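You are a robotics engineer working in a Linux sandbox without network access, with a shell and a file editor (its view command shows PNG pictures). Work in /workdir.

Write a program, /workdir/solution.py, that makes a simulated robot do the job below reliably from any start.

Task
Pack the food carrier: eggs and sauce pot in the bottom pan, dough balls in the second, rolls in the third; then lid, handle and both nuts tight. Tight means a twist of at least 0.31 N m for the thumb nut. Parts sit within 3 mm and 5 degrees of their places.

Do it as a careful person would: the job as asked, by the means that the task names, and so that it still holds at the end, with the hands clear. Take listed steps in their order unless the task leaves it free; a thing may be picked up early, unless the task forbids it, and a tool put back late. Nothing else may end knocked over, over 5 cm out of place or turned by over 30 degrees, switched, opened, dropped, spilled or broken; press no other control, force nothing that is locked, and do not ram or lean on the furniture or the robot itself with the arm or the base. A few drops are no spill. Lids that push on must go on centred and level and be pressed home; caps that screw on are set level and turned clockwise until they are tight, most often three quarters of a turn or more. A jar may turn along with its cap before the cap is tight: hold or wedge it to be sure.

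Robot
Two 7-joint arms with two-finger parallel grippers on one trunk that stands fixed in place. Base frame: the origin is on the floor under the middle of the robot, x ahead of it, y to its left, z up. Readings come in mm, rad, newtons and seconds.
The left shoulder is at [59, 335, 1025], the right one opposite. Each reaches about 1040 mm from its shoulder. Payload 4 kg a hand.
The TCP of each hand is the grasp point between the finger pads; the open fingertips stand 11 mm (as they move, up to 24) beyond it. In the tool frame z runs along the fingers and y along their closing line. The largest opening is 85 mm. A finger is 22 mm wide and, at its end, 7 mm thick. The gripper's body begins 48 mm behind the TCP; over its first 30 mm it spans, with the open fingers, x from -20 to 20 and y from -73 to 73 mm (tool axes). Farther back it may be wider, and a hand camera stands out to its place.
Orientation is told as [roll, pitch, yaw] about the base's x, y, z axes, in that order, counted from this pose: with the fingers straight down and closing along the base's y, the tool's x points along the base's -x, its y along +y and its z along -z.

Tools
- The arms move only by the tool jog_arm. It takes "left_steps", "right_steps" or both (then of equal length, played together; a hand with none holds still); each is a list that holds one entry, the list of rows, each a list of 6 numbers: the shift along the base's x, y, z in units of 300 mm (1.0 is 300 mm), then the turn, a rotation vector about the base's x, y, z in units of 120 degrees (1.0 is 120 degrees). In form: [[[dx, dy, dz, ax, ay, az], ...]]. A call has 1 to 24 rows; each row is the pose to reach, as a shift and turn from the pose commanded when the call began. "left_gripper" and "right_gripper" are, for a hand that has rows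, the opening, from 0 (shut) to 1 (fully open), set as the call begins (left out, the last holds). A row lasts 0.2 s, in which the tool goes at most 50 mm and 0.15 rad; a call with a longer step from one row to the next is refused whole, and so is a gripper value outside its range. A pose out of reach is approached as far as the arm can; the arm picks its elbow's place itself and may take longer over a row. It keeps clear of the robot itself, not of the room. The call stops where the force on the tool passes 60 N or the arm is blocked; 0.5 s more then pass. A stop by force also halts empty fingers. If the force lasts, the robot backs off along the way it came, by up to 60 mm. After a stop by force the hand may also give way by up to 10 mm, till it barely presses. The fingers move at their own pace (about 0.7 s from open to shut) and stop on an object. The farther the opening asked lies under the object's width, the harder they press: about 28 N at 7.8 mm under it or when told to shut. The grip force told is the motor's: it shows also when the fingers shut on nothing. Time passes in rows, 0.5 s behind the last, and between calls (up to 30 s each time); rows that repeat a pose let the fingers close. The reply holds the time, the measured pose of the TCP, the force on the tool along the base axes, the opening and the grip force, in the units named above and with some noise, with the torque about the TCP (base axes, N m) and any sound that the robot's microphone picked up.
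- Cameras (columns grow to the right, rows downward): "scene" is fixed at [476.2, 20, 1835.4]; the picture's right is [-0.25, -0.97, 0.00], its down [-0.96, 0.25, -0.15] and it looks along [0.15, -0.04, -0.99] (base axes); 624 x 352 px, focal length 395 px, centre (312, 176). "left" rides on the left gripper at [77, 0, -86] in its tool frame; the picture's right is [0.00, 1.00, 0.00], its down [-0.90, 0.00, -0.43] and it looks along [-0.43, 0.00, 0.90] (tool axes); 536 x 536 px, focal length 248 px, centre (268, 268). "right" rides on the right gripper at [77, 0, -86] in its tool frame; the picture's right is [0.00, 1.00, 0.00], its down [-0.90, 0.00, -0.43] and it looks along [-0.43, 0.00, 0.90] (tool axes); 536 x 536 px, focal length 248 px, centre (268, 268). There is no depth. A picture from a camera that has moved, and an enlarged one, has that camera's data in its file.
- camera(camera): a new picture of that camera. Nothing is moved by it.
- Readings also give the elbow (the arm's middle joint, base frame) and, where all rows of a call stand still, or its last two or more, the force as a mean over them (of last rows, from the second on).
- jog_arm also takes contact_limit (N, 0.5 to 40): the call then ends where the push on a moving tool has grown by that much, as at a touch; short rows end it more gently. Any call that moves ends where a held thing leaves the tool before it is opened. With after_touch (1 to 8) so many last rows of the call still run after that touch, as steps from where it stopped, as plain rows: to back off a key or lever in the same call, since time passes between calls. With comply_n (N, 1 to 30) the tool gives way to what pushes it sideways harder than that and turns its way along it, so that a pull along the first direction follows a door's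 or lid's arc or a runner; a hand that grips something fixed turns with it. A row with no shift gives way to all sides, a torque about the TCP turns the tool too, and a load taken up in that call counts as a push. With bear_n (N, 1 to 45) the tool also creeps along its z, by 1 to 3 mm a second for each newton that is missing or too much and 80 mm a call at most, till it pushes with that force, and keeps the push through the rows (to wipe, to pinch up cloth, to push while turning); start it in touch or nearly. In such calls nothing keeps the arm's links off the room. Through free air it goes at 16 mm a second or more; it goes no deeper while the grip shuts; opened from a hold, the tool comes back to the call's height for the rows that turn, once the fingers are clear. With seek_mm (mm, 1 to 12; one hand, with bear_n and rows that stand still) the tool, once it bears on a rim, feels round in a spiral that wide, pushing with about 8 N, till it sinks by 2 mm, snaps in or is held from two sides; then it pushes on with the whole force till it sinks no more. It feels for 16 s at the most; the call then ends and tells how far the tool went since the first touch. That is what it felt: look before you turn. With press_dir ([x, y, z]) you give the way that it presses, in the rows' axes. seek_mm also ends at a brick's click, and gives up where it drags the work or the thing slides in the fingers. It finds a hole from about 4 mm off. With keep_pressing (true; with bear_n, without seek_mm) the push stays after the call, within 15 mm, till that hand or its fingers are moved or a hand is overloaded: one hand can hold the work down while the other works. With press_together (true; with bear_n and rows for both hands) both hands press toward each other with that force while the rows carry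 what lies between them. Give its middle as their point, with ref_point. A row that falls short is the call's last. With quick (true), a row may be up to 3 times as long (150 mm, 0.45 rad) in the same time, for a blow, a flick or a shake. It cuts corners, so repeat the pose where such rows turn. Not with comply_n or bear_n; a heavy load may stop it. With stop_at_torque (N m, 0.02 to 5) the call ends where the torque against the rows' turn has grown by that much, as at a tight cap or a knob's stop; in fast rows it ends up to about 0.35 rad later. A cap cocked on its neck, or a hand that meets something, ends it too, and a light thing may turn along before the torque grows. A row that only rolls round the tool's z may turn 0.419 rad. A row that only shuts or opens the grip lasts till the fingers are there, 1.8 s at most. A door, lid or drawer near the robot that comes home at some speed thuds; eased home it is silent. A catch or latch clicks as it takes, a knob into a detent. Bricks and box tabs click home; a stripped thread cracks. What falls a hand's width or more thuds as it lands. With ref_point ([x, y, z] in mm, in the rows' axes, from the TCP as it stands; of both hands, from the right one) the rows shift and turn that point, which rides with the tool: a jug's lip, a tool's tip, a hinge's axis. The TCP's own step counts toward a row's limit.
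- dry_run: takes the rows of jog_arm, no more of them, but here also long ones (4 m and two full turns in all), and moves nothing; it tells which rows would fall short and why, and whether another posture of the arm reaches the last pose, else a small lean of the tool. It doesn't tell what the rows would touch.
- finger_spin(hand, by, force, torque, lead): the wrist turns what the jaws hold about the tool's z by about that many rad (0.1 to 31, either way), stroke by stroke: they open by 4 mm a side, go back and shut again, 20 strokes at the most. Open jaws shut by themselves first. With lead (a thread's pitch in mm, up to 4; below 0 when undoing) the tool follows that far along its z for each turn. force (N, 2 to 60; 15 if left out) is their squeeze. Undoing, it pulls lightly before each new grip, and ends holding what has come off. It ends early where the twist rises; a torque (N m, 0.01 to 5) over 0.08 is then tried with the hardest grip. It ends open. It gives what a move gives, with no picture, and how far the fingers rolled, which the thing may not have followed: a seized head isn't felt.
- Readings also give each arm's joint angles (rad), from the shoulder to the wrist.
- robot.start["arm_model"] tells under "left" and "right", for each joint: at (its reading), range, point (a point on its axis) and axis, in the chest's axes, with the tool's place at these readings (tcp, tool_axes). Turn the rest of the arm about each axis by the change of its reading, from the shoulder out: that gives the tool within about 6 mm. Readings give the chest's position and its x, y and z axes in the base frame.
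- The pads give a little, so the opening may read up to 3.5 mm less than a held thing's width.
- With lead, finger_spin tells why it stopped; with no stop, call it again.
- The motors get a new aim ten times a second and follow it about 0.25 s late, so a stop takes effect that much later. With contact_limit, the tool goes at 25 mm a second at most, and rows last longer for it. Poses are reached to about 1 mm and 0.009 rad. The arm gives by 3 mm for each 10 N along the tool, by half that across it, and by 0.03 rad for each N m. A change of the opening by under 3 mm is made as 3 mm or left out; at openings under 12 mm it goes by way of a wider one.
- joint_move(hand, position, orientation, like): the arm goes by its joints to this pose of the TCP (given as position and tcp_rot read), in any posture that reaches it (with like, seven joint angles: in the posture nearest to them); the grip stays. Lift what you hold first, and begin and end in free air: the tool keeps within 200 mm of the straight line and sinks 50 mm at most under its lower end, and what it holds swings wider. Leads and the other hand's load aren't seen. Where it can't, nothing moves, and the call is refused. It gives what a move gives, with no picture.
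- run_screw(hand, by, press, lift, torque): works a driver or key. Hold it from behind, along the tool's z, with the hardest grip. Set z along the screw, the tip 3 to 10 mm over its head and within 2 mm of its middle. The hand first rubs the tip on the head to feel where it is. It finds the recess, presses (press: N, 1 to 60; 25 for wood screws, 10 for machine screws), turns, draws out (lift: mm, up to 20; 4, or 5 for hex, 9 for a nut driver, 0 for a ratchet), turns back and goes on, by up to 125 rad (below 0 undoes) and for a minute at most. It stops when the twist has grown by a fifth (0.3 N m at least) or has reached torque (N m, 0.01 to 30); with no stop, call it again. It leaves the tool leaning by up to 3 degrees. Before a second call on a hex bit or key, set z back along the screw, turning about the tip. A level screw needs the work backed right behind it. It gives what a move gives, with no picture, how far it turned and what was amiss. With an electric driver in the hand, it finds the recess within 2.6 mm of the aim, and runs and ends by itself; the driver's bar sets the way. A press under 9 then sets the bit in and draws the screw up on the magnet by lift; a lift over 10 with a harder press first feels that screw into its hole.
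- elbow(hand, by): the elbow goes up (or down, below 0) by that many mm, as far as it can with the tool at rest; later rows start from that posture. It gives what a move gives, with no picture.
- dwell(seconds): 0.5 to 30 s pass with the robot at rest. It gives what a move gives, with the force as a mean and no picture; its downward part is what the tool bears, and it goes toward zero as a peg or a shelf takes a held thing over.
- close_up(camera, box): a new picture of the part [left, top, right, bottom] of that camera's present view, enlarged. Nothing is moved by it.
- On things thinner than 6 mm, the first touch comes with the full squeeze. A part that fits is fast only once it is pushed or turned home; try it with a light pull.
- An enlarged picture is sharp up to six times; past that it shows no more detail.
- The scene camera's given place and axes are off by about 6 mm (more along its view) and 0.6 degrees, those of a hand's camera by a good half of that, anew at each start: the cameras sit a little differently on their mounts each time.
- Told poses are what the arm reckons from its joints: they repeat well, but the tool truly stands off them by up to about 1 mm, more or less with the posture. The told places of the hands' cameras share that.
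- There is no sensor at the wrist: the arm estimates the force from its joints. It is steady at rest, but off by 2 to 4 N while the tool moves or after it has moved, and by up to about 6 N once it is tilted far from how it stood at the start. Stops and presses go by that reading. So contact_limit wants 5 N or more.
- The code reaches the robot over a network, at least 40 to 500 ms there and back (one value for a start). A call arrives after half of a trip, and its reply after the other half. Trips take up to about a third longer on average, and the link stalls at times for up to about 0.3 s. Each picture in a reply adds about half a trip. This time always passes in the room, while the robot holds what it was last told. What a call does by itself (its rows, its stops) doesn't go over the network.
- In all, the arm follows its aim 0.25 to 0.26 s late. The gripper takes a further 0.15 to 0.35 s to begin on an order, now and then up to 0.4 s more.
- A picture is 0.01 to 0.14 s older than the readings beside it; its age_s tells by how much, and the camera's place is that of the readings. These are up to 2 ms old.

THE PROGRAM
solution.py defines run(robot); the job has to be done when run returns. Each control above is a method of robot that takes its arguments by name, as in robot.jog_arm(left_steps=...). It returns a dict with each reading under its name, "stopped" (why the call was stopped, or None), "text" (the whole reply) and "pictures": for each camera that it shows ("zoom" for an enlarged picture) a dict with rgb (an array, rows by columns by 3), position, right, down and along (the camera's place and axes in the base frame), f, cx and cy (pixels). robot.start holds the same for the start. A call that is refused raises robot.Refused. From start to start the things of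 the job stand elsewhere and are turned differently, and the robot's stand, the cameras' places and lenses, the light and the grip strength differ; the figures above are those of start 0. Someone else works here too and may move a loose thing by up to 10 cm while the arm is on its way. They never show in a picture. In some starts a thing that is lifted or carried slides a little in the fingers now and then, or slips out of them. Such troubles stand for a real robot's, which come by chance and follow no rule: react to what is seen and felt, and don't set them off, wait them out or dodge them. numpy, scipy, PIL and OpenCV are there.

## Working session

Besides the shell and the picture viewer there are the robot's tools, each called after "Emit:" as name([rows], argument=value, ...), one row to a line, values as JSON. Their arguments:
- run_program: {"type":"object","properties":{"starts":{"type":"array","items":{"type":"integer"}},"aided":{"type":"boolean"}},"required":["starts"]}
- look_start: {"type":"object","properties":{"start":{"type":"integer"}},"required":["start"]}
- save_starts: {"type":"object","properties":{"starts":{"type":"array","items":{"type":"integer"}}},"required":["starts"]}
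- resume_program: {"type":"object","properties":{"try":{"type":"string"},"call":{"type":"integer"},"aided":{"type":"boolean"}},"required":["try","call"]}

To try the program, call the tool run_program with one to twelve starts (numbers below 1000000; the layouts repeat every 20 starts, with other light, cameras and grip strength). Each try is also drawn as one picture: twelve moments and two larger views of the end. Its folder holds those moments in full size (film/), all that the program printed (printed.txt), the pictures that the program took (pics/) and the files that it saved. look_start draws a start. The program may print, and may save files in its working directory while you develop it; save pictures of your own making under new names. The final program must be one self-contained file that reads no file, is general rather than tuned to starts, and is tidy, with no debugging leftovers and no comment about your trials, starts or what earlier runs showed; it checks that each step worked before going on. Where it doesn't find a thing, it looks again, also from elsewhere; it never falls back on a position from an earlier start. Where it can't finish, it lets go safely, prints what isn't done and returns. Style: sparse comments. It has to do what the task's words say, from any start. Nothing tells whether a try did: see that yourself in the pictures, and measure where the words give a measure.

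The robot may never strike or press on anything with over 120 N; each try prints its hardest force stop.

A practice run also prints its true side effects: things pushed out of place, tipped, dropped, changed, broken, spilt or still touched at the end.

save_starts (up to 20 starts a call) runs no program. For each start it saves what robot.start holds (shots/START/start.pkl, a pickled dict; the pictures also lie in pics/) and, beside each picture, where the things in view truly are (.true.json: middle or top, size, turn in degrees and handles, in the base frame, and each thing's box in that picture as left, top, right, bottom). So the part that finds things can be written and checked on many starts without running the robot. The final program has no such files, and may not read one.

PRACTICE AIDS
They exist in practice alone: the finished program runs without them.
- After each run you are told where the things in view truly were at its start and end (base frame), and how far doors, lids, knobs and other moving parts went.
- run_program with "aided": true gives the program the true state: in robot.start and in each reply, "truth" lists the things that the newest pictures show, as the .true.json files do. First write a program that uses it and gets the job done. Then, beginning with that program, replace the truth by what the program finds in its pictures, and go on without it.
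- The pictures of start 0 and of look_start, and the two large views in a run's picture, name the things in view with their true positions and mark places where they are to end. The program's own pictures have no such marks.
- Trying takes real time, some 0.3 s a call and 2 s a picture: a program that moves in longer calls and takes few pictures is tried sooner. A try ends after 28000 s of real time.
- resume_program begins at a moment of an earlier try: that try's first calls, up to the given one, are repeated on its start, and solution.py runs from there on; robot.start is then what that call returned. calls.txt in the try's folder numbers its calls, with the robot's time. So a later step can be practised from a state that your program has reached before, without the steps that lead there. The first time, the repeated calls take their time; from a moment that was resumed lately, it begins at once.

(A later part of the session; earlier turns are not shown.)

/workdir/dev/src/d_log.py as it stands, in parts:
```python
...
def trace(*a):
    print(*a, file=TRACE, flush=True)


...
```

Emit:
run_program(starts=[1,2,3,4,5,6], aided=true)

```text
start 1: the program ran to its end; ended at 359 s after 257 calls; force stops 0; side effects: carrier ball broken; picture: runs/018_start1/film.png
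truly, at the start (base frame, mm): stacking pan middle [629.0, 305.0, 757.0], turned -90.0 degrees; stacking pan middle [799.0, 305.0, 757.0], turned -90.0 degrees; boiled egg middle [594.0, -113.0, 748.0], turned -88.0 degrees; boiled egg middle [594.0, -198.0, 748.0], turned -88.0 degrees; sauce pot middle [594.0, -280.0, 747.0], turned -90.0 degrees; dough ball middle [678.0, -107.0, 745.0], turned -84.0 degrees; dough ball middle [678.0, -182.0, 745.0], turned -84.0 degrees; dough ball middle [678.0, -257.0, 745.0], turned -84.0 degrees; knotted roll middle [674.0, -345.0, 748.0], turned -90.0 degrees; knotted roll middle [764.0, -345.0, 748.0], turned -90.0 degrees; carrier lid middle [804.0, -175.0, 742.0], turned -90.0 degrees; carrier handle middle [744.0, 450.0, 763.0], turned 0.0 degrees; thumb nut middle [614.0, 140.0, 736.0], turned -90.0 degrees; thumb nut middle [614.0, 75.0, 736.0], turned -90.0 degrees; carrier parts board middle [714.0, 40.0, 725.0], turned -90.0 degrees; bottom pan middle [789.0, 40.0, 839.0], turned -90.0 degrees
truly, at the end (base frame, mm): stacking pan middle [788.0, 40.0, 871.0], turned -90.0 degrees; stacking pan middle [789.0, 40.0, 818.0], turned -90.0 degrees; knotted roll middle [674.0, -345.0, 748.0], turned -90.0 degrees; knotted roll middle [776.0, 32.0, 866.0], turned -85.0 degrees; carrier lid middle [804.0, -175.0, 742.0], turned -90.0 degrees; carrier handle middle [744.0, 450.0, 763.0], turned 0.0 degrees; thumb nut middle [614.0, 140.0, 736.0], turned -90.0 degrees; thumb nut middle [614.0, 75.0, 736.0], turned -90.0 degrees; carrier parts board middle [714.0, 40.0, 725.0], turned -90.0 degrees; bottom pan middle [789.0, 40.0, 839.0], turned -90.0 degrees
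rolls: the roll slipped out
rolls: no room for the roll
rolls: no room for the roll
rolls: no room for the roll
rolls: no room for the roll
Stopped: no room for the roll
Not done: rolls, lid, handle, nuts
calls 257 time None cpu 20

start 2: the program ran to its end; ended at 1014 s after 632 calls; force stops 0; side effects: none; picture: runs/018_start2/film.png
truly, at the start (base frame, mm): stacking pan middle [629.0, 305.0, 757.0], turned -90.0 degrees; stacking pan middle [799.0, 305.0, 757.0], turned -90.0 degrees; boiled egg middle [594.0, -113.0, 748.0], turned -88.0 degrees; boiled egg middle [594.0, -198.0, 748.0], turned -88.0 degrees; sauce pot middle [594.0, -280.0, 747.0], turned -90.0 degrees; dough ball middle [678.0, -107.0, 745.0], turned -84.0 degrees; dough ball middle [678.0, -182.0, 745.0], turned -84.0 degrees; dough ball middle [678.0, -257.0, 745.0], turned -84.0 degrees; knotted roll middle [674.0, -345.0, 748.0], turned -90.0 degrees; knotted roll middle [764.0, -345.0, 748.0], turned -90.0 degrees; carrier lid middle [804.0, -175.0, 742.0], turned -90.0 degrees; carrier handle middle [744.0, 450.0, 763.0], turned 0.0 degrees; thumb nut middle [614.0, 140.0, 736.0], turned -90.0 degrees; thumb nut middle [614.0, 75.0, 736.0], turned -90.0 degrees; carrier parts board middle [714.0, 40.0, 725.0], turned -90.0 degrees; bottom pan middle [789.0, 40.0, 839.0], turned -90.0 degrees
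truly, at the end (base frame, mm): stacking pan middle [789.0, 39.0, 871.0], turned -90.0 degrees; stacking pan middle [789.0, 38.0, 818.0], turned -90.0 degrees; carrier lid middle [790.0, 40.0, 908.0], turned -75.0 degrees; carrier handle middle [789.0, 39.0, 937.0], turned -90.0 degrees; thumb nut middle [789.0, 121.0, 937.0], turned -46.0 degrees; thumb nut middle [789.0, -45.0, 937.0], turned -57.0 degrees; carrier parts board middle [714.0, 40.0, 725.0], turned -90.0 degrees; bottom pan middle [789.0, 38.0, 839.0], turned -90.0 degrees
The carrier is packed.
calls 632 time 1014.3 cpu 25

start 3: the program ran to its end; ended at 117 s after 67 calls; force stops 0; side effects: none; picture: runs/018_start3/film.png
truly, at the start (base frame, mm): stacking pan middle [629.0, 305.0, 757.0], turned -90.0 degrees; stacking pan middle [799.0, 305.0, 757.0], turned -90.0 degrees; boiled egg middle [594.0, -113.0, 748.0], turned -88.0 degrees; boiled egg middle [594.0, -198.0, 748.0], turned -88.0 degrees; sauce pot middle [594.0, -280.0, 747.0], turned -90.0 degrees; dough ball middle [678.0, -107.0, 745.0], turned -84.0 degrees; dough ball middle [678.0, -182.0, 745.0], turned -84.0 degrees; dough ball middle [678.0, -257.0, 745.0], turned -84.0 degrees; knotted roll middle [674.0, -345.0, 748.0], turned -90.0 degrees; knotted roll middle [764.0, -345.0, 748.0], turned -90.0 degrees; carrier lid middle [804.0, -175.0, 742.0], turned -90.0 degrees; carrier handle middle [744.0, 450.0, 763.0], turned 0.0 degrees; thumb nut middle [614.0, 140.0, 736.0], turned -90.0 degrees; thumb nut middle [614.0, 75.0, 736.0], turned -90.0 degrees
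truly, at the end (base frame, mm): stacking pan middle [629.0, 305.0, 757.0], turned -90.0 degrees; stacking pan middle [799.0, 305.0, 757.0], turned -90.0 degrees; boiled egg middle [806.0, 70.0, 759.0], turned -124.0 degrees; boiled egg middle [594.0, -198.0, 748.0], turned -88.0 degrees; sauce pot middle [756.0, 29.0, 759.0], turned -73.0 degrees; dough ball middle [678.0, -107.0, 745.0], turned -84.0 degrees; dough ball middle [678.0, -182.0, 745.0], turned -84.0 degrees; dough ball middle [678.0, -257.0, 745.0], turned -84.0 degrees; knotted roll middle [674.0, -345.0, 748.0], turned -90.0 degrees; knotted roll middle [764.0, -345.0, 748.0], turned -90.0 degrees; carrier lid middle [804.0, -175.0, 742.0], turned -90.0 degrees; carrier handle middle [744.0, 450.0, 763.0], turned 0.0 degrees; thumb nut middle [614.0, 140.0, 736.0], turned -90.0 degrees; thumb nut middle [614.0, 75.0, 736.0], turned -90.0 degrees; carrier parts board middle [714.0, 40.0, 725.0], turned -90.0 degrees; bottom pan middle [789.0, 40.0, 839.0], turned -90.0 degrees
eggs and sauce pot: no room for the egg
eggs and sauce pot: no room for the egg
eggs and sauce pot: no room for the egg
eggs and sauce pot: no room for the egg
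Stopped: no room for the egg
Not done: eggs and sauce pot, second pan, dough balls, third pan, rolls, lid, handle, nuts
calls 67 time None cpu 8

start 4: the program ran to its end; ended at 1094 s after 642 calls; force stops 0; side effects: none; picture: runs/018_start4/film.png
truly, at the start (base frame, mm): stacking pan middle [629.0, 305.0, 757.0], turned -90.0 degrees; stacking pan middle [799.0, 305.0, 757.0], turned -90.0 degrees; boiled egg middle [594.0, -113.0, 748.0], turned -88.0 degrees; boiled egg middle [594.0, -198.0, 748.0], turned -88.0 degrees; sauce pot middle [594.0, -280.0, 747.0], turned -90.0 degrees; dough ball middle [678.0, -107.0, 745.0], turned -84.0 degrees; dough ball middle [678.0, -182.0, 745.0], turned -84.0 degrees; dough ball middle [678.0, -257.0, 745.0], turned -84.0 degrees; knotted roll middle [674.0, -345.0, 748.0], turned -90.0 degrees; knotted roll middle [764.0, -345.0, 748.0], turned -90.0 degrees; carrier lid middle [804.0, -175.0, 742.0], turned -90.0 degrees; carrier handle middle [744.0, 450.0, 763.0], turned 0.0 degrees; thumb nut middle [614.0, 140.0, 736.0], turned -90.0 degrees; thumb nut middle [614.0, 75.0, 736.0], turned -90.0 degrees; carrier parts board middle [714.0, 40.0, 725.0], turned -90.0 degrees
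truly, at the end (base frame, mm): stacking pan middle [791.0, 54.0, 871.0], turned -83.0 degrees; stacking pan middle [791.0, 54.0, 818.0], turned -83.0 degrees; boiled egg middle [802.0, 86.0, 759.0], turned -119.0 degrees; sauce pot middle [760.0, 38.0, 759.0], turned -66.0 degrees; carrier lid middle [790.0, 55.0, 908.0], turned -68.0 degrees; carrier handle middle [790.0, 54.0, 937.0], turned -83.0 degrees; thumb nut middle [781.0, 136.0, 937.0], turned -22.0 degrees; thumb nut middle [801.0, -29.0, 937.0], turned -78.0 degrees; bottom pan middle [791.0, 53.0, 839.0], turned -83.0 degrees; food carrier leaflet middle [1008.0, -6.0, 853.0], turned -86.0 degrees; carrier parts board middle [713.0, 40.0, 725.0], turned -90.0 degrees
Stopped: no clear way for the right hand
The carrier is packed.
calls 642 time 1093.6 cpu 25

start 5: the program ran to its end; ended at 1151 s after 636 calls; force stops 0; side effects: none; picture: runs/018_start5/film.png
truly, at the start (base frame, mm): stacking pan middle [629.0, 305.0, 757.0], turned -90.0 degrees; stacking pan middle [799.0, 305.0, 757.0], turned -90.0 degrees; boiled egg middle [594.0, -113.0, 748.0], turned -88.0 degrees; boiled egg middle [594.0, -198.0, 748.0], turned -88.0 degrees; sauce pot middle [594.0, -280.0, 747.0], turned -90.0 degrees; dough ball middle [678.0, -107.0, 745.0], turned -84.0 degrees; dough ball middle [678.0, -182.0, 745.0], turned -84.0 degrees; dough ball middle [678.0, -257.0, 745.0], turned -84.0 degrees; knotted roll middle [674.0, -345.0, 748.0], turned -90.0 degrees; knotted roll middle [764.0, -345.0, 748.0], turned -90.0 degrees; carrier lid middle [804.0, -175.0, 742.0], turned -90.0 degrees; carrier handle middle [744.0, 450.0, 763.0], turned 0.0 degrees; thumb nut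 middle [614.0, 140.0, 736.0], turned -90.0 degrees; thumb nut middle [614.0, 75.0, 736.0], turned -90.0 degrees; carrier parts board middle [714.0, 40.0, 725.0], turned -90.0 degrees
truly, at the end (base frame, mm): stacking pan middle [787.0, 40.0, 871.0], turned -91.0 degrees; stacking pan middle [787.0, 39.0, 818.0], turned -91.0 degrees; carrier lid middle [788.0, 41.0, 908.0], turned -76.0 degrees; carrier handle middle [787.0, 40.0, 937.0], turned -91.0 degrees; thumb nut middle [789.0, 123.0, 937.0], turned -91.0 degrees; thumb nut middle [785.0, -43.0, 937.0], turned -30.0 degrees; carrier parts board middle [714.0, 40.0, 725.0], turned -90.0 degrees; bottom pan middle [787.0, 40.0, 839.0], turned -91.0 degrees
nuts: the nut slipped out
The carrier is packed.
calls 636 time 1150.4 cpu 26

start 6: the program ran to its end; ended at 996 s after 641 calls; force stops 0; side effects: carrier ball broken; picture: runs/018_start6/film.png
truly, at the start (base frame, mm): stacking pan middle [629.0, 305.0, 757.0], turned -90.0 degrees; stacking pan middle [799.0, 305.0, 757.0], turned -90.0 degrees; boiled egg middle [594.0, -113.0, 748.0], turned -88.0 degrees; boiled egg middle [594.0, -198.0, 748.0], turned -88.0 degrees; sauce pot middle [594.0, -280.0, 747.0], turned -90.0 degrees; dough ball middle [678.0, -107.0, 745.0], turned -84.0 degrees; dough ball middle [678.0, -182.0, 745.0], turned -84.0 degrees; dough ball middle [678.0, -257.0, 745.0], turned -84.0 degrees; knotted roll middle [674.0, -345.0, 748.0], turned -90.0 degrees; knotted roll middle [764.0, -345.0, 748.0], turned -90.0 degrees; carrier lid middle [804.0, -175.0, 742.0], turned -90.0 degrees; carrier handle middle [744.0, 450.0, 763.0], turned 0.0 degrees; thumb nut middle [614.0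, 140.0, 736.0], turned -90.0 degrees; thumb nut middle [614.0, 75.0, 736.0], turned -90.0 degrees; carrier parts board middle [714.0, 40.0, 725.0], turned -90.0 degrees
truly, at the end (base frame, mm): stacking pan middle [788.0, 39.0, 871.0], turned -90.0 degrees; stacking pan middle [788.0, 39.0, 818.0], turned -90.0 degrees; carrier lid middle [789.0, 39.0, 908.0], turned -75.0 degrees; carrier handle middle [788.0, 39.0, 937.0], turned -90.0 degrees; thumb nut middle [789.0, 122.0, 937.0], turned -103.0 degrees; thumb nut middle [789.0, -44.0, 937.0], turned -38.0 degrees; carrier parts board middle [714.0, 40.0, 725.0], turned -90.0 degrees; bottom pan middle [789.0, 39.0, 839.0], turned -90.0 degrees
dough balls: the ball slipped out
The carrier is packed.
calls 641 time 996.2 cpu 27
```

```bash
cd /workdir; cat > dev/tr.py <<'EOF'
import sys,pickle,re,numpy as np
# tr.py run from to [kinds]: trace with truth
d=sys.argv[1]; a,b=int(sys.argv[2]),int(sys.argv[3]); kinds=sys.argv[4].split(',') if len(sys.argv)>4 else []
L={e['n']:e for e in pickle.load(open(f'/workdir/runs/{d}/log.pkl','rb'))}
for l in open(f'/workdir/runs/{d}/trace.txt'):
    m=re.match(r'(\d+) ',l)
    if not m:
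        if a<=n<=b: print(l.rstrip())
        continue
    n=int(m.group(1))
    if a<=n<=b:
        l=re.sub(r' q \[.*?\]','',l.rstrip()); l=re.sub(r' M \[.*?\]','',l) if 'M' not in kinds else l
        l=re.sub(r'\s+',' ',l).replace('stopped in row','row').replace('; the commanded pose is now the measured one','').replace(', ',' ')
        if n in L and L[n]['truth']:
            S={(t['name'][-4:],*map(int,t['centre']),int(t['yaw']),t['tilt']) for t in L[n]['truth'] if any(k in t['name'] for k in kinds)}
            l+=' '+' '.join('%s(%d %d %d y%d t%d)'%s for s in sorted(S))
        print(l[:260])
EOF
python3 dev/tr.py 018_start6 108 185 ball
```

```text
108 174.8 jog r pack/pick/travel 4 p [675.7 -107.8 796.9] [ 0.2 18.1 -159.1] F [-2.2 -0.4 -1.2] gap 64.4 0.0
109 None camera right pack/pick/look ball(678 -257 745 y-84 t18) ball(678 -182 745 y-84 t18) ball(678 -107 745 y-84 t18)
110 175.8 jog r pack/pick 1 p [675.9 -108.0 797.2] [ -0.4 18.3 -158.8] F [-0.5 -0.1 -1.7] gap 64.4 0.0
111 177.8 jog r pack/pick/lower 7 p [676.0 -107.4 763.8] [ -0.3 18.3 -158.8] F [0.2 0.1 -0.7] gap 64.4 0.2
112 179.7 jog r pack/pick/set_gap 1 p [675.8 -107.7 764.2] [ -0.3 18.3 -158.8] F [0.0 -0.2 -0.4] gap 37.3 4.8
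113 181.0 jog r pack/pick/rise 3 p [675.8 -108.2 794.1] [ -0.3 18.3 -158.8] F [-1.1 -0.2 -0.6] gap 37.3 4.2
114 184.1 jog r pack/travel 12 p [756.5 23.9 896.6] [ 0.1 18.1 -153. ] F [-0.5 0.6 -1.5] gap 37.3 4.8
115 None camera right pack/look ball(678 -257 745 y-84 t18) ball(678 -182 745 y-84 t18) ball(759 25 877 y-79 t18)
116 185.3 jog r pack/settle 2 p [757.4 24.2 896.0] [ -0.2 17.6 -153.1] F [-1.0 0.5 -0.4] gap 37.3 4.4
117 186.3 jog r pack/settle 2 p [757.3 24.4 897.1] [ 0.1 18.1 -152.5] F [-1.3 -0.3 -2.1] gap 37.3 4.4
118 187.4 jog r pack/settle 2 p [756.3 23.1 895.7] [ 0.1 18.1 -153. ] F [-1.0 0.4 -0.2] gap 37.3 5.1
119 190.6 jog r pack/lower 13 p [756.7 23.1 833.9] [ 0.1 18. -153. ] F [-1.0 0.0 -0.9] gap 37.3 4.0
120 191.9 jog r pack/let_go/set_gap 1 p [756.6 23.1 834.0] [ 0.1 18. -153. ] F [-1.0 0.0 -0.7] gap 46.8 0.0
121 193.9 jog r pack/rise 7 p [756.6 24.1 896.3] [ 0.1 18. -153. ] F [-0.7 0.4 -1.0] gap 46.8 0.0
122 195.7 jog r pack/look_into_pan/view_from_above/travel 4 p [733.4 10.7 909.9] [ -0.1 25.5 -152.8] F [-0.5 1.1 -1.4] gap 46.8 0.1
123 None camera right pack/look_into_pan/look ball(678 -257 745 y-84 t18) ball(678 -182 745 y-84 t18) ball(762 22 808 y-76 t33)
124 None close_up right pack/look_into_pan/look ball(678 -257 745 y-84 t18) ball(678 -182 745 y-84 t18) ball(762 22 808 y-76 t33)
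125 199.8 jog r pack/pick/travel 8 p [671.9 -182.6 834.5] [ 0.1 30.2 -174. ] F [0.3 0.6 -1.2] gap 64.8 0.1
126 None camera right pack/pick/look ball(678 -257 745 y-84 t18) ball(678 -182 745 y-84 t18) ball(762 22 808 y-76 t33)
127 201.5 jog r pack/pick/travel 4 p [672.8 -182.6 797.0] [ -0.1 29.8 -174.1] F [-0.5 -0.5 -1.0] gap 64.8 0.0
128 None camera right pack/pick/look ball(678 -257 745 y-84 t18) ball(678 -182 745 y-84 t18) ball(762 22 808 y-76 t33)
129 202.6 jog r pack/pick 1 p [671.9 -182.5 797.3] [ -0.1 29.8 -174. ] F [-0.5 -0.2 -0.5] gap 64.8 0.0
130 204.6 jog r pack/pick/lower 7 p [672.1 -182.3 762.9] [ -0.1 29.8 -174.1] F [-0.7 0.4 0.5] gap 64.8 0.1
131 206.6 jog r pack/pick/set_gap 1 p [672.2 -182.4 763.3] [ 0. 29.9 -174.1] F [-0.8 0.5 1.9] gap 37.6 2.0
132 207.8 jog r pack/pick/rise 3 p [671.4 -182.6 792.8] [ 0. 29.9 -174. ] F [-1.1 0.9 -0.8] gap 35.6 0.1 STOP row 3 (right hand): the held thing left the tool; the commanded pose is now the
133 208.6 jog l recover 1 p [540.5 268.0 1010.6] [ 0.2 25.3 -179.8] F [0.6 -0.8 -0.2] gap 23.9 0.1
134 209.4 jog r recover 1 p [671.5 -182.7 792.8] [ 0. 29.9 -174. ] F [-1.1 0.9 -0.7] gap 35.6 0.1
135 211.5 jog l recover/survey/travel 4 p [540.5 268.0 1010.6] [ 0.2 25.3 -179.8] F [0.7 -0.8 -0.1] gap 84.8 0.1
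136 214.7 jog r recover/survey/travel 9 p [539.7 -268.4 1009.9] [ 0. 25.6 -179.9] F [0.6 0.4 -0.6] gap 84.8 0.1
137 None camera left recover/survey/look ball(678 -257 745 y-84 t18) ball(680 -180 745 y-86 t16) ball(762 22 808 y-76 t33)
138 None camera right recover/survey/look ball(678 -257 745 y-84 t18) ball(680 -180 745 y-86 t16) ball(762 22 808 y-76 t33)
139 219.0 jog r pack/pick/travel 9 p [674.9 -181.7 834.5] [ -0.1 29.9 -161.4] F [-0.2 -0.6 0.0] gap 63.5 0.1
140 None camera right pack/pick/look ball(678 -257 745 y-84 t18) ball(680 -180 745 y-86 t16) ball(762 22 808 y-76 t33)
141 220.9 jog r pack/pick/travel 4 p [674.1 -182.1 797.4] [ -0.1 29.9 -161. ] F [-0.7 1.5 -1.0] gap 63.5 0.0
142 None camera right pack/pick/look ball(678 -257 745 y-84 t18) ball(680 -180 745 y-86 t16) ball(762 22 808 y-76 t33)
143 222.0 jog r pack/pick 1 p [675.2 -182.3 797.8] [ -0.1 29.9 -161. ] F [0.0 1.8 -1.2] gap 63.5 0.0
144 224.0 jog r pack/pick/lower 7 p [675.0 -181.7 763.1] [ -0.1 29.9 -160.9] F [-0.1 0.3 0.6] gap 63.5 0.0
145 225.4 jog r pack/pick/set_gap 1 p [674.7 -182.0 763.5] [ -0.1 29.9 -161. ] F [-0.6 0.1 2.0] gap 36.7 2.7
146 226.7 jog r pack/pick/rise 3 p [674.7 -182.1 793.1] [ -0.1 29.9 -161. ] F [-0.3 1.9 -1.1] gap 36.7 2.7
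147 231.1 jog r pack/travel 18 p [798.0 71.3 895.2] [ 0. 30.1 -122.6] F [-2.1 0.4 -1.6] gap 36.7 1.4
148 None camera right pack/look ball(678 -257 745 y-84 t18) ball(762 22 808 y-76 t33) ball(801 76 877 y-48 t16)
149 232.4 jog r pack/settle 2 p [798.0 71.2 895.4] [ 0. 30.2 -122.6] F [-2.2 0.4 -1.6] gap 36.7 2.3
150 235.8 jog r pack/lower 13 p [797.6 71.4 833.2] [ 0. 30.1 -122.6] F [-1.4 -0.4 -0.4] gap 36.7 2.5
151 236.8 jog r pack/let_go/set_gap 1 p [797.7 71.6 833.9] [ 0. 30.2 -123.1] F [-1.2 -0.9 -0.4] gap 46.4 0.0
152 238.8 jog r pack/rise 7 p [797.8 71.6 895.8] [ 0. 30.1 -123.1] F [-2.2 0.5 -1.4] gap 46.4 0.1
153 240.9 jog r pack/look_into_pan/view_from_above/travel 7 p [733.1 11.0 910.2] [ 0.3 25.4 -152.7] F [-0.3 0.5 -0.5] gap 46.4 0.0
154 None camera right pack/look_into_pan/look ball(678 -257 745 y-84 t18) ball(762 22 808 y-76 t33) ball(800 78 808 y-46 t27)
155 None close_up right pack/look_into_pan/look ball(678 -257 745 y-84 t18) ball(762 22 808 y-76 t33) ball(800 78 808 y-46 t27)
156 245.0 jog r pack/pick/travel 10 p [672.9 -255.9 834.1] [ -0.1 30. 171.2] F [1.0 0.0 -0.1] gap 64.4 0.1
157 None camera right pack/pick/look ball(678 -257 745 y-84 t18) ball(762 22 808 y-76 t33) ball(800 78 808 y-46 t27)
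158 246.7 jog r pack/pick/travel 4 p [671.3 -255.9 797.3] [ -0.1 30. 170.7] F [-0.5 0.5 -1.4] gap 64.4 0.1
159 None camera right pack/pick/look ball(678 -257 745 y-84 t18) ball(762 22 808 y-76 t33) ball(800 78 808 y-46 t27)
160 247.8 jog r pack/pick 1 p [672.4 -256.1 797.2] [ 0. 30. 171.2] F [-0.9 0.0 0.0] gap 64.4 0.1
161 249.8 jog r pack/pick/lower 7 p [672.8 -256.5 762.8] [ 0. 30. 171.2] F [0.5 0.8 1.5] gap 64.4 0.1
162 251.7 jog r pack/pick/set_gap 1 p [672.5 -256.0 763.3] [ 0.4 30. 171.4] F [0.2 0.1 0.2] gap 37.3 3.7
163 252.9 jog r pack/pick/rise 3 p [672.6 -256.6 793.3] [ 0.3 30.1 171.4] F [-0.1 -0.3 0.0] gap 37.3 3.9
164 258.1 jog r pack/travel 18 p [804.5 20.4 895.0] [ 0. 30. 167.2] F [0.5 1.1 -0.4] gap 37.3 3.8
165 None camera right pack/look ball(762 22 808 y-76 t33) ball(800 78 808 y-46 t27) ball(810 19 877 y-88 t18)
166 259.4 jog r pack/settle 2 p [804.5 20.5 896.2] [ 0. 30. 167.2] F [0.0 1.5 -0.9] gap 37.3 3.9
167 260.4 jog r pack/settle 2 p [804.5 20.5 895.0] [ 0. 30. 167.2] F [0.9 1.3 -0.8] gap 37.3 4.1
168 261.5 jog r pack/settle 2 p [803.8 20.3 896.3] [ 0. 30. 167.2] F [0.1 0.9 -1.0] gap 37.3 3.8
169 264.7 jog r pack/lower 13 p [803.9 19.8 833.7] [ 0. 30. 167.2] F [0.0 1.1 1.0] gap 37.3 3.6
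170 265.9 jog r pack/let_go/set_gap 1 p [803.9 19.9 833.7] [ 0. 30. 167.2] F [0.0 1.2 1.3] gap 45.5 0.3
171 268.0 jog r pack/rise 7 p [803.1 20.7 896.5] [ 0. 30. 167.2] F [-0.6 0.0 -1.2] gap 45.5 0.1
172 271.6 jog r pack/look_into_pan/view_from_above/travel 13 p [734.5 11.5 909.9] [ -0.1 25.4 -153. ] F [-0.5 -0.7 -1.1] gap 45.5 0.1
173 None camera right pack/look_into_pan/look ball(762 22 808 y-76 t33) ball(800 78 808 y-46 t27) ball(812 20 808 y-86 t27)
174 None close_up right pack/look_into_pan/look ball(762 22 808 y-76 t33) ball(800 78 808 y-46 t27) ball(812 20 808 y-86 t27)
175 275.0 jog r stack_pan/measure_carrier/make_way/travel 11 p [539.3 -268.7 1009.7] [ -0.1 25.7 180. ] F [1.3 0.8 -0.6] gap 45.5 0.1
176 277.6 jog l stack_pan/measure_carrier/view_from_above/travel 10 p [740.7 59.9 978.4] [ -0.1 25.5 157.7] F [1.4 0.1 0.1] gap 84.8 0.1
177 None camera left stack_pan/measure_carrier/look ball(762 22 808 y-76 t33) ball(800 78 808 y-46 t27) ball(812 20 808 y-86 t27)
178 None close_up left stack_pan/measure_carrier/look ball(762 22 808 y-76 t33) ball(800 78 808 y-46 t27) ball(812 20 808 y-86 t27)
179 None close_up left stack_pan/measure_carrier/look ball(762 22 808 y-76 t33) ball(800 78 808 y-46 t27) ball(812 20 808 y-86 t27)
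180 282.4 jog l stack_pan/pick/travel 12 p [600.3 367.6 839.9] [ -0.2 26.2 -159. ] F [1.6 -1.9 0.7] gap 23.9 0.0
181 None camera left stack_pan/pick/look ball(762 22 808 y-76 t33) ball(800 78 808 y-46 t27) ball(812 20 808 y-86 t27)
182 284.1 jog l stack_pan/pick/travel 4 p [600.3 368.6 820.6] [ 0.3 26. -158.8] F [1.7 -1.6 0.9] gap 23.9 0.0
183 None camera left stack_pan/pick/look ball(762 22 808 y-76 t33) ball(800 78 808 y-46 t27) ball(812 20 808 y-86 t27)
184 285.1 jog l stack_pan/pick 1 p [600.3 368.5 820.4] [ 0.3 26. -158.8] F [1.6 -1.3 1.0] gap 23.9 0.0
185 287.1 jog l stack_pan/pick/lower 7 p [600.0 367.8 789.5] [ 0. 26. -159.3] F [-0.8 -1.7 -1.0] gap 23.9 0.0
```

View /workdir/runs/018_start2/film.png

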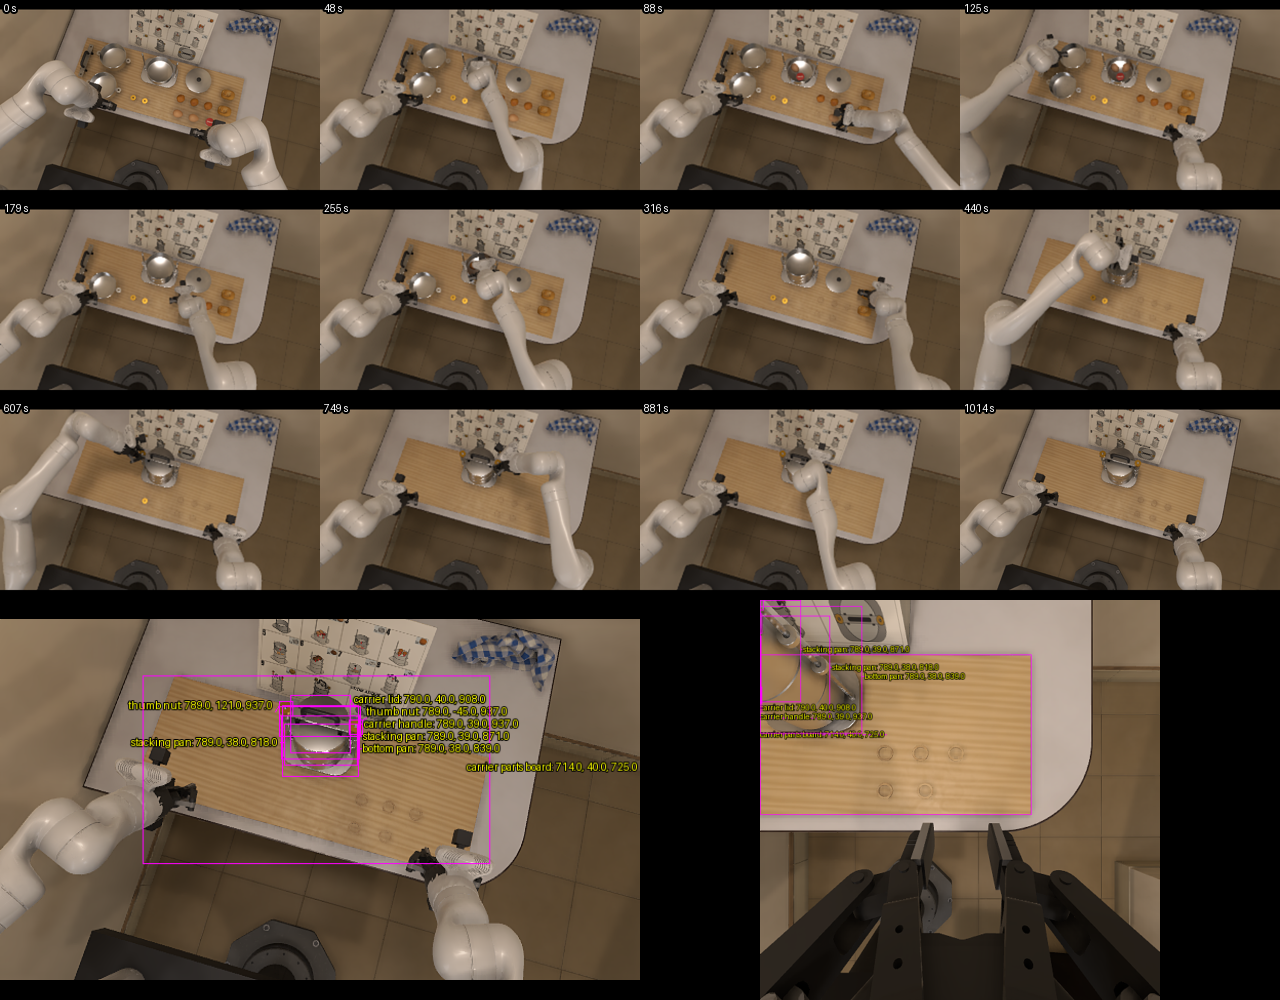

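```bash
cd /workdir; ls runs/018_start1; cat runs/018_start1/calls.txt | sed -n 100,104p; python3 dev/tr.py 018_start1 100 160 ball | grep -v "camera\|close_up\|travel 4\|pick 1" | cut -c1-200; for s in 2 4 5; do echo $s; python3 dev/tr.py 018_start$s 100 175 ball | grep  "r pack/pick/set_gap\|r pack/pick/rise\|pack/lower\|pack/travel" | cut -c1-150; done
```

```text
calls.txt
film
film.png
log.pkl
pics
printed.txt
solution.py
trace.txt
100 153.5 s jog_arm
101 156.5 s jog_arm
102 156.6 s camera
103 159.2 s jog_arm
104 164.7 s jog_arm
100 153.5 jog l stack_pan/rise 4 p [761.3 102.8 887.2] [ -0.1 26.1 -161. ] F [0.5 0.5 0.7] gap 23.9 0.1
101 156.5 jog l stack_pan/check_seat/view_from_above/travel 12 p [730.8 63.5 905.1] [ -0.1 25.2 158.3] F [-0.7 -0.3 1.0] gap 23.9 0.0
103 159.2 jog l pack/make_way/travel 10 p [539.9 267.1 1010.2] [ 0.2 25.6 179.9] F [-1.3 0.4 -0.9] gap 23.9 0.1
104 164.7 jog r pack/pick/travel 10 p [676.1 -107.4 833.7] [ 0.3 18.1 -158.9] F [-0.9 -1.0 0.1] gap 64.4 0.0
109 169.3 jog r pack/pick/lower 7 p [676.3 -107.0 764.3] [ 0.2 17.8 -159. ] F [1.3 -2.9 2.4] gap 64.4 0.1
110 170.8 jog r pack/pick/set_gap 1 p [676.2 -107.4 764.4] [ 0.2 17.8 -159. ] F [1.0 -3.0 2.9] gap 36.1 6.0
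111 172.0 jog r pack/pick/rise 3 p [676.2 -107.3 794.3] [ 0.2 17.8 -159. ] F [-0.6 -0.4 -1.5] gap 36.1 5.9
112 175.1 jog r pack/travel 12 p [756.3 23.3 896.8] [ -0.3 18.4 -153. ] F [-0.4 -2.5 0.2] gap 36.1 5.7
114 176.2 jog r pack/settle 2 p [757.0 24.2 896.5] [ 0.1 17.8 -152.9] F [-0.2 -1.5 0.6] gap 36.1 5.7
115 179.4 jog r pack/lower 13 p [757.3 24.3 834.1] [ 0.1 17.8 -152.9] F [-0.8 -1.6 2.3] gap 36.1 5.6
116 180.7 jog r pack/let_go/set_gap 1 p [757.2 24.3 834.1] [ 0.1 17.8 -152.9] F [-0.8 -1.3 2.4] gap 46.5 0.1
117 182.7 jog r pack/rise 7 p [757.3 24.1 895.9] [ 0.1 17.8 -152.9] F [1.2 0.3 -0.3] gap 46.5 0.1
121 188.4 jog r pack/pick/travel 8 p [672.3 -182.1 834.5] [ 0.1 30.3 -174.1] F [-0.2 -1.9 0.4] gap 64.4 0.2
126 192.9 jog r pack/pick/lower 7 p [672.8 -183.1 763.1] [ 0.1 29.9 -174. ] F [-0.1 -2.2 1.3] gap 64.4 0.0
127 196.6 jog r pack/pick/set_gap 1 p [672.1 -183.4 763.2] [ 0.1 30.1 -174. ] F [-0.6 -1.3 0.3] gap 38.9 6.6 STOP row 1 (right hand): the held thing left the tool; the commanded pose is now the
128 197.8 jog r pack/pick/rise 3 p [671.9 -184.1 792.8] [ 0.1 30.1 -174.1] F [0.3 0.1 -1.9] gap 36.1 2.6
129 202.2 jog r pack/travel 18 p [788.9 69.0 895.7] [ 0.1 30.2 -122.8] F [0.2 -0.9 -1.6] gap 36.1 2.3
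131 203.3 jog r pack/settle 2 p [788.8 68.0 895.6] [ -0.4 29.8 -122.9] F [0.2 -1.0 0.0] gap 36.1 2.6
132 204.2 jog r pack/settle 2 p [788.9 67.8 895.6] [ 0.1 30.2 -122.7] F [-0.2 0.0 -1.0] gap 36.1 2.3
133 207.4 jog r pack/lower 13 p [788.9 67.6 833.7] [ 0. 30.2 -122.8] F [-1.1 -2.8 1.5] gap 36.1 2.2
134 208.6 jog r pack/let_go/set_gap 1 p [788.9 67.8 834.1] [ 0.1 30.2 -123.2] F [-0.5 -2.2 2.0] gap 45.5 0.0
135 210.6 jog r pack/rise 7 p [788.7 67.8 896.3] [ 0.1 30.2 -123.2] F [-0.1 -1.3 -1.4] gap 45.5 0.0
136 212.6 jog r pack/look_into_pan/view_from_above/travel 7 p [733.3 12.0 909.8] [ 0.2 25.3 -152.7] F [1.2 -1.2 -0.5] gap 45.5 0.1
139 216.5 jog r pack/pick/travel 10 p [672.0 -255.9 834.2] [ 0. 30.4 171.3] F [0.2 -2.2 1.7] gap 64.9 0.0
144 220.9 jog r pack/pick/lower 7 p [672.4 -256.3 763.2] [ -0.3 29.7 170.7] F [-0.5 -2.1 1.5] gap 64.9 0.1
145 222.3 jog r pack/pick/set_gap 1 p [672.3 -256.5 763.5] [ -0.3 29.7 170.7] F [-1.2 -2.3 2.2] gap 37.5 4.2
146 223.5 jog r pack/pick/rise 3 p [672.4 -256.0 793.2] [ -0.3 29.7 170.6] F [0.2 -2.0 -0.9] gap 37.5 3.7
147 228.8 jog r pack/travel 22 p [815.7 27.7 895.6] [ 0.1 30.2 177.5] F [0.1 -0.6 0.0] gap 37.5 3.8
149 230.0 jog r pack/settle 2 p [816.8 28.9 895.2] [ 0.2 29.7 177. ] F [-0.6 -1.9 0.7] gap 37.5 3.2
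150 230.9 jog r pack/settle 2 p [816.2 27.7 896.3] [ -0.5 30.2 177.2] F [0.3 -1.2 0.9] gap 37.5 3.7
151 232.1 jog r pack/settle 2 p [815.6 29.1 894.8] [ 0.2 29.7 177. ] F [-0.4 -1.3 1.8] gap 37.5 3.6
152 235.3 jog r pack/lower 13 p [816.3 28.8 832.8] [ 0.2 29.8 177. ] F [-0.1 -1.0 1.4] gap 37.5 3.7
153 236.5 jog r pack/let_go/set_gap 1 p [816.3 28.9 832.9] [ 0.2 29.8 177. ] F [-0.2 -0.9 1.6] gap 46.0 0.0
154 238.5 jog r pack/rise 7 p [815.6 28.5 895.6] [ 0.2 29.7 177. ] F [-0.2 0.7 -0.4] gap 46.0 0.1
155 241.5 jog r pack/look_into_pan/view_from_above/travel 11 p [733.6 11.6 909.6] [ -0.1 25.7 -153.2] F [1.2 -1.2 -0.5] gap 46.0 0.0
158 244.6 jog r stack_pan/measure_carrier/make_way/travel 11 p [540.3 -267.8 1009.6] [ 0. 25.5 -179.7] F [0.6 -1.3 0.9] gap 46.0 0.0
159 247.2 jog l stack_pan/measure_carrier/view_from_above/travel 10 p [741.0 60.4 978.5] [ 0.2 25.4 158.3] F [-1.7 -0.9 0.9] gap 23.9 0.1
2
108 180.9 jog r pack/pick/set_gap 1 p [676.4 -108.0 764.2] [ 0. 18.1 -158.8] F [-0.5 2.6 3.0] gap 38.0 3.4
109 182.3 jog r pack/pick/rise 3 p [675.9 -107.3 794.5] [ -0.1 18.1 -158.8] F [0.6 2.4 2.4] gap 38.0 3.6
110 185.5 jog r pack/travel 12 p [756.6 23.8 896.4] [ -0.2 17.8 -153. ] F [0.8 2.4 0.9] gap 38.0 3.2
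115 192.3 jog r pack/lower 13 p [757.1 23.9 833.7] [ -0.2 17.8 -153. ] F [0.2 2.1 0.9] gap 38.0 3.4
127 208.4 jog r pack/pick/set_gap 1 p [672.2 -182.6 762.8] [ -0.3 30.2 -174.1] F [-0.2 2.6 3.8] gap 38.0 4.8
128 209.7 jog r pack/pick/rise 3 p [671.8 -182.8 792.4] [ -0.4 30.2 -174.1] F [0.9 3.3 1.4] gap 37.7 3.6
129 214.2 jog r pack/travel 18 p [789.7 68.2 895.5] [ 0.2 30. -122.8] F [0.1 2.0 1.1] gap 37.7 3.6
132 218.9 jog r pack/lower 13 p [788.2 68.0 833.4] [ 0.1 29.9 -122.8] F [0.7 1.5 1.1] gap 37.7 3.5
144 234.9 jog r pack/pick/set_gap 1 p [672.0 -256.4 763.0] [ -0.2 30.4 170.8] F [-0.7 4.1 4.1] gap 37.7 3.9
145 236.2 jog r pack/pick/rise 3 p [672.3 -256.2 792.7] [ -0.1 30.4 170.8] F [0.2 4.4 1.6] gap 37.7 3.4
146 241.7 jog r pack/travel 22 p [815.8 25.3 895.7] [ 0.3 29.8 177.3] F [0.5 4.2 2.0] gap 37.7 3.5
150 247.5 jog r pack/lower 13 p [815.7 25.5 832.8] [ 0.4 29.8 177.3] F [-0.1 3.6 3.6] gap 37.7 3.8
4
112 190.5 jog r pack/pick/set_gap 1 p [676.1 -107.7 764.2] [ 0.2 18. -158.6] F [-1.4 0.3 1.7] gap 38.1 3.6
113 191.8 jog r pack/pick/rise 3 p [675.8 -108.0 793.3] [ 0.2 17.9 -158.6] F [-1.7 1.3 -0.4] gap 38.1 3.2
114 195.1 jog r pack/travel 12 p [756.7 24.0 897.7] [ -0.2 18. -153.3] F [-1.9 1.1 -1.0] gap 38.1 2.6
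119 202.1 jog r pack/lower 13 p [757.1 23.5 834.0] [ -0.2 17.9 -153.3] F [-0.7 1.0 0.7] gap 38.1 3.5
131 218.8 jog r pack/pick/set_gap 1 p [672.7 -182.5 763.6] [ 0.1 30.3 -174.1] F [-3.1 -0.2 1.0] gap 38.4 3.8
132 220.1 jog r pack/pick/rise 3 p [672.2 -182.2 792.9] [ 0.1 30.2 -174.1] F [-0.8 0.8 -2.2] gap 38.4 4.0
133 224.7 jog r pack/travel 18 p [789.1 68.2 895.4] [ 0. 29.9 -122.7] F [-2.3 1.1 0.2] gap 38.4 3.2
136 229.6 jog r pack/lower 13 p [788.5 67.8 833.6] [ 0. 29.9 -122.7] F [-0.9 0.5 0.7] gap 38.4 3.7
148 246.2 jog r pack/pick/set_gap 1 p [671.8 -256.4 763.1] [ 0. 29.8 171.1] F [-1.9 -0.4 0.1] gap 37.1 4.7
149 247.5 jog r pack/pick/rise 3 p [671.9 -256.3 793.0] [ 0.1 29.8 171.1] F [-0.5 0.9 -2.5] gap 37.1 4.0
150 253.0 jog r pack/travel 22 p [815.9 28.6 895.4] [ -0.2 30.4 176.6] F [-0.7 0.1 -1.3] gap 37.1 3.4
155 260.1 jog r pack/lower 13 p [817.0 27.9 833.5] [ 0.1 29.8 177.2] F [-1.0 0.9 -0.4] gap 37.1 3.8
5
113 205.0 jog r pack/pick/set_gap 1 p [676.2 -107.8 764.5] [ 0.5 18. -158.7] F [-0.4 -1.9 0.8] gap 37.6 3.6
114 206.4 jog r pack/pick/rise 3 p [675.5 -106.9 794.0] [ 0.4 18. -158.8] F [0.4 -1.4 -0.6] gap 37.6 3.5
115 209.7 jog r pack/travel 12 p [757.2 23.4 896.6] [ -0.1 17.9 -152.8] F [0.3 -2.1 -1.2] gap 37.6 3.3
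120 217.3 jog r pack/lower 13 p [757.1 24.6 834.7] [ -0.1 17.9 -153.2] F [0.5 -2.1 -1.6] gap 37.6 3.9
132 235.2 jog r pack/pick/set_gap 1 p [671.8 -182.6 763.4] [ -0.2 30. -174.3] F [-0.1 -2.8 -0.9] gap 37.6 3.9
133 236.6 jog r pack/pick/rise 3 p [671.8 -183.1 793.6] [ -0.2 30. -174.4] F [-0.3 -2.6 -2.4] gap 37.6 4.3
134 241.2 jog r pack/travel 18 p [789.1 69.0 894.6] [ 0.1 30.1 -122.9] F [0.1 -1.4 -2.5] gap 37.6 4.3
139 249.5 jog r pack/lower 13 p [789.1 68.1 833.9] [ 0.1 30.1 -122.9] F [0.3 -1.2 -1.4] gap 37.6 4.1
151 268.4 jog r pack/pick/set_gap 1 p [672.2 -257.1 763.6] [ 0.1 29.9 170.8] F [-0.4 -0.2 -1.0] gap 37.6 3.5
152 269.9 jog r pack/pick/rise 3 p [672.5 -256.3 793.4] [ 0.1 29.9 170.8] F [-0.2 -2.9 -1.4] gap 37.6 3.4
153 275.1 jog r pack/travel 18 p [801.1 19.4 895.4] [ 0.1 30.2 167.6] F [-0.2 -0.6 -2.0] gap 37.6 3.4
156 280.2 jog r pack/lower 13 p [801.4 21.1 833.4] [ 0.2 30.2 167.1] F [0.2 -1.1 -0.9] gap 37.6 3.6
```

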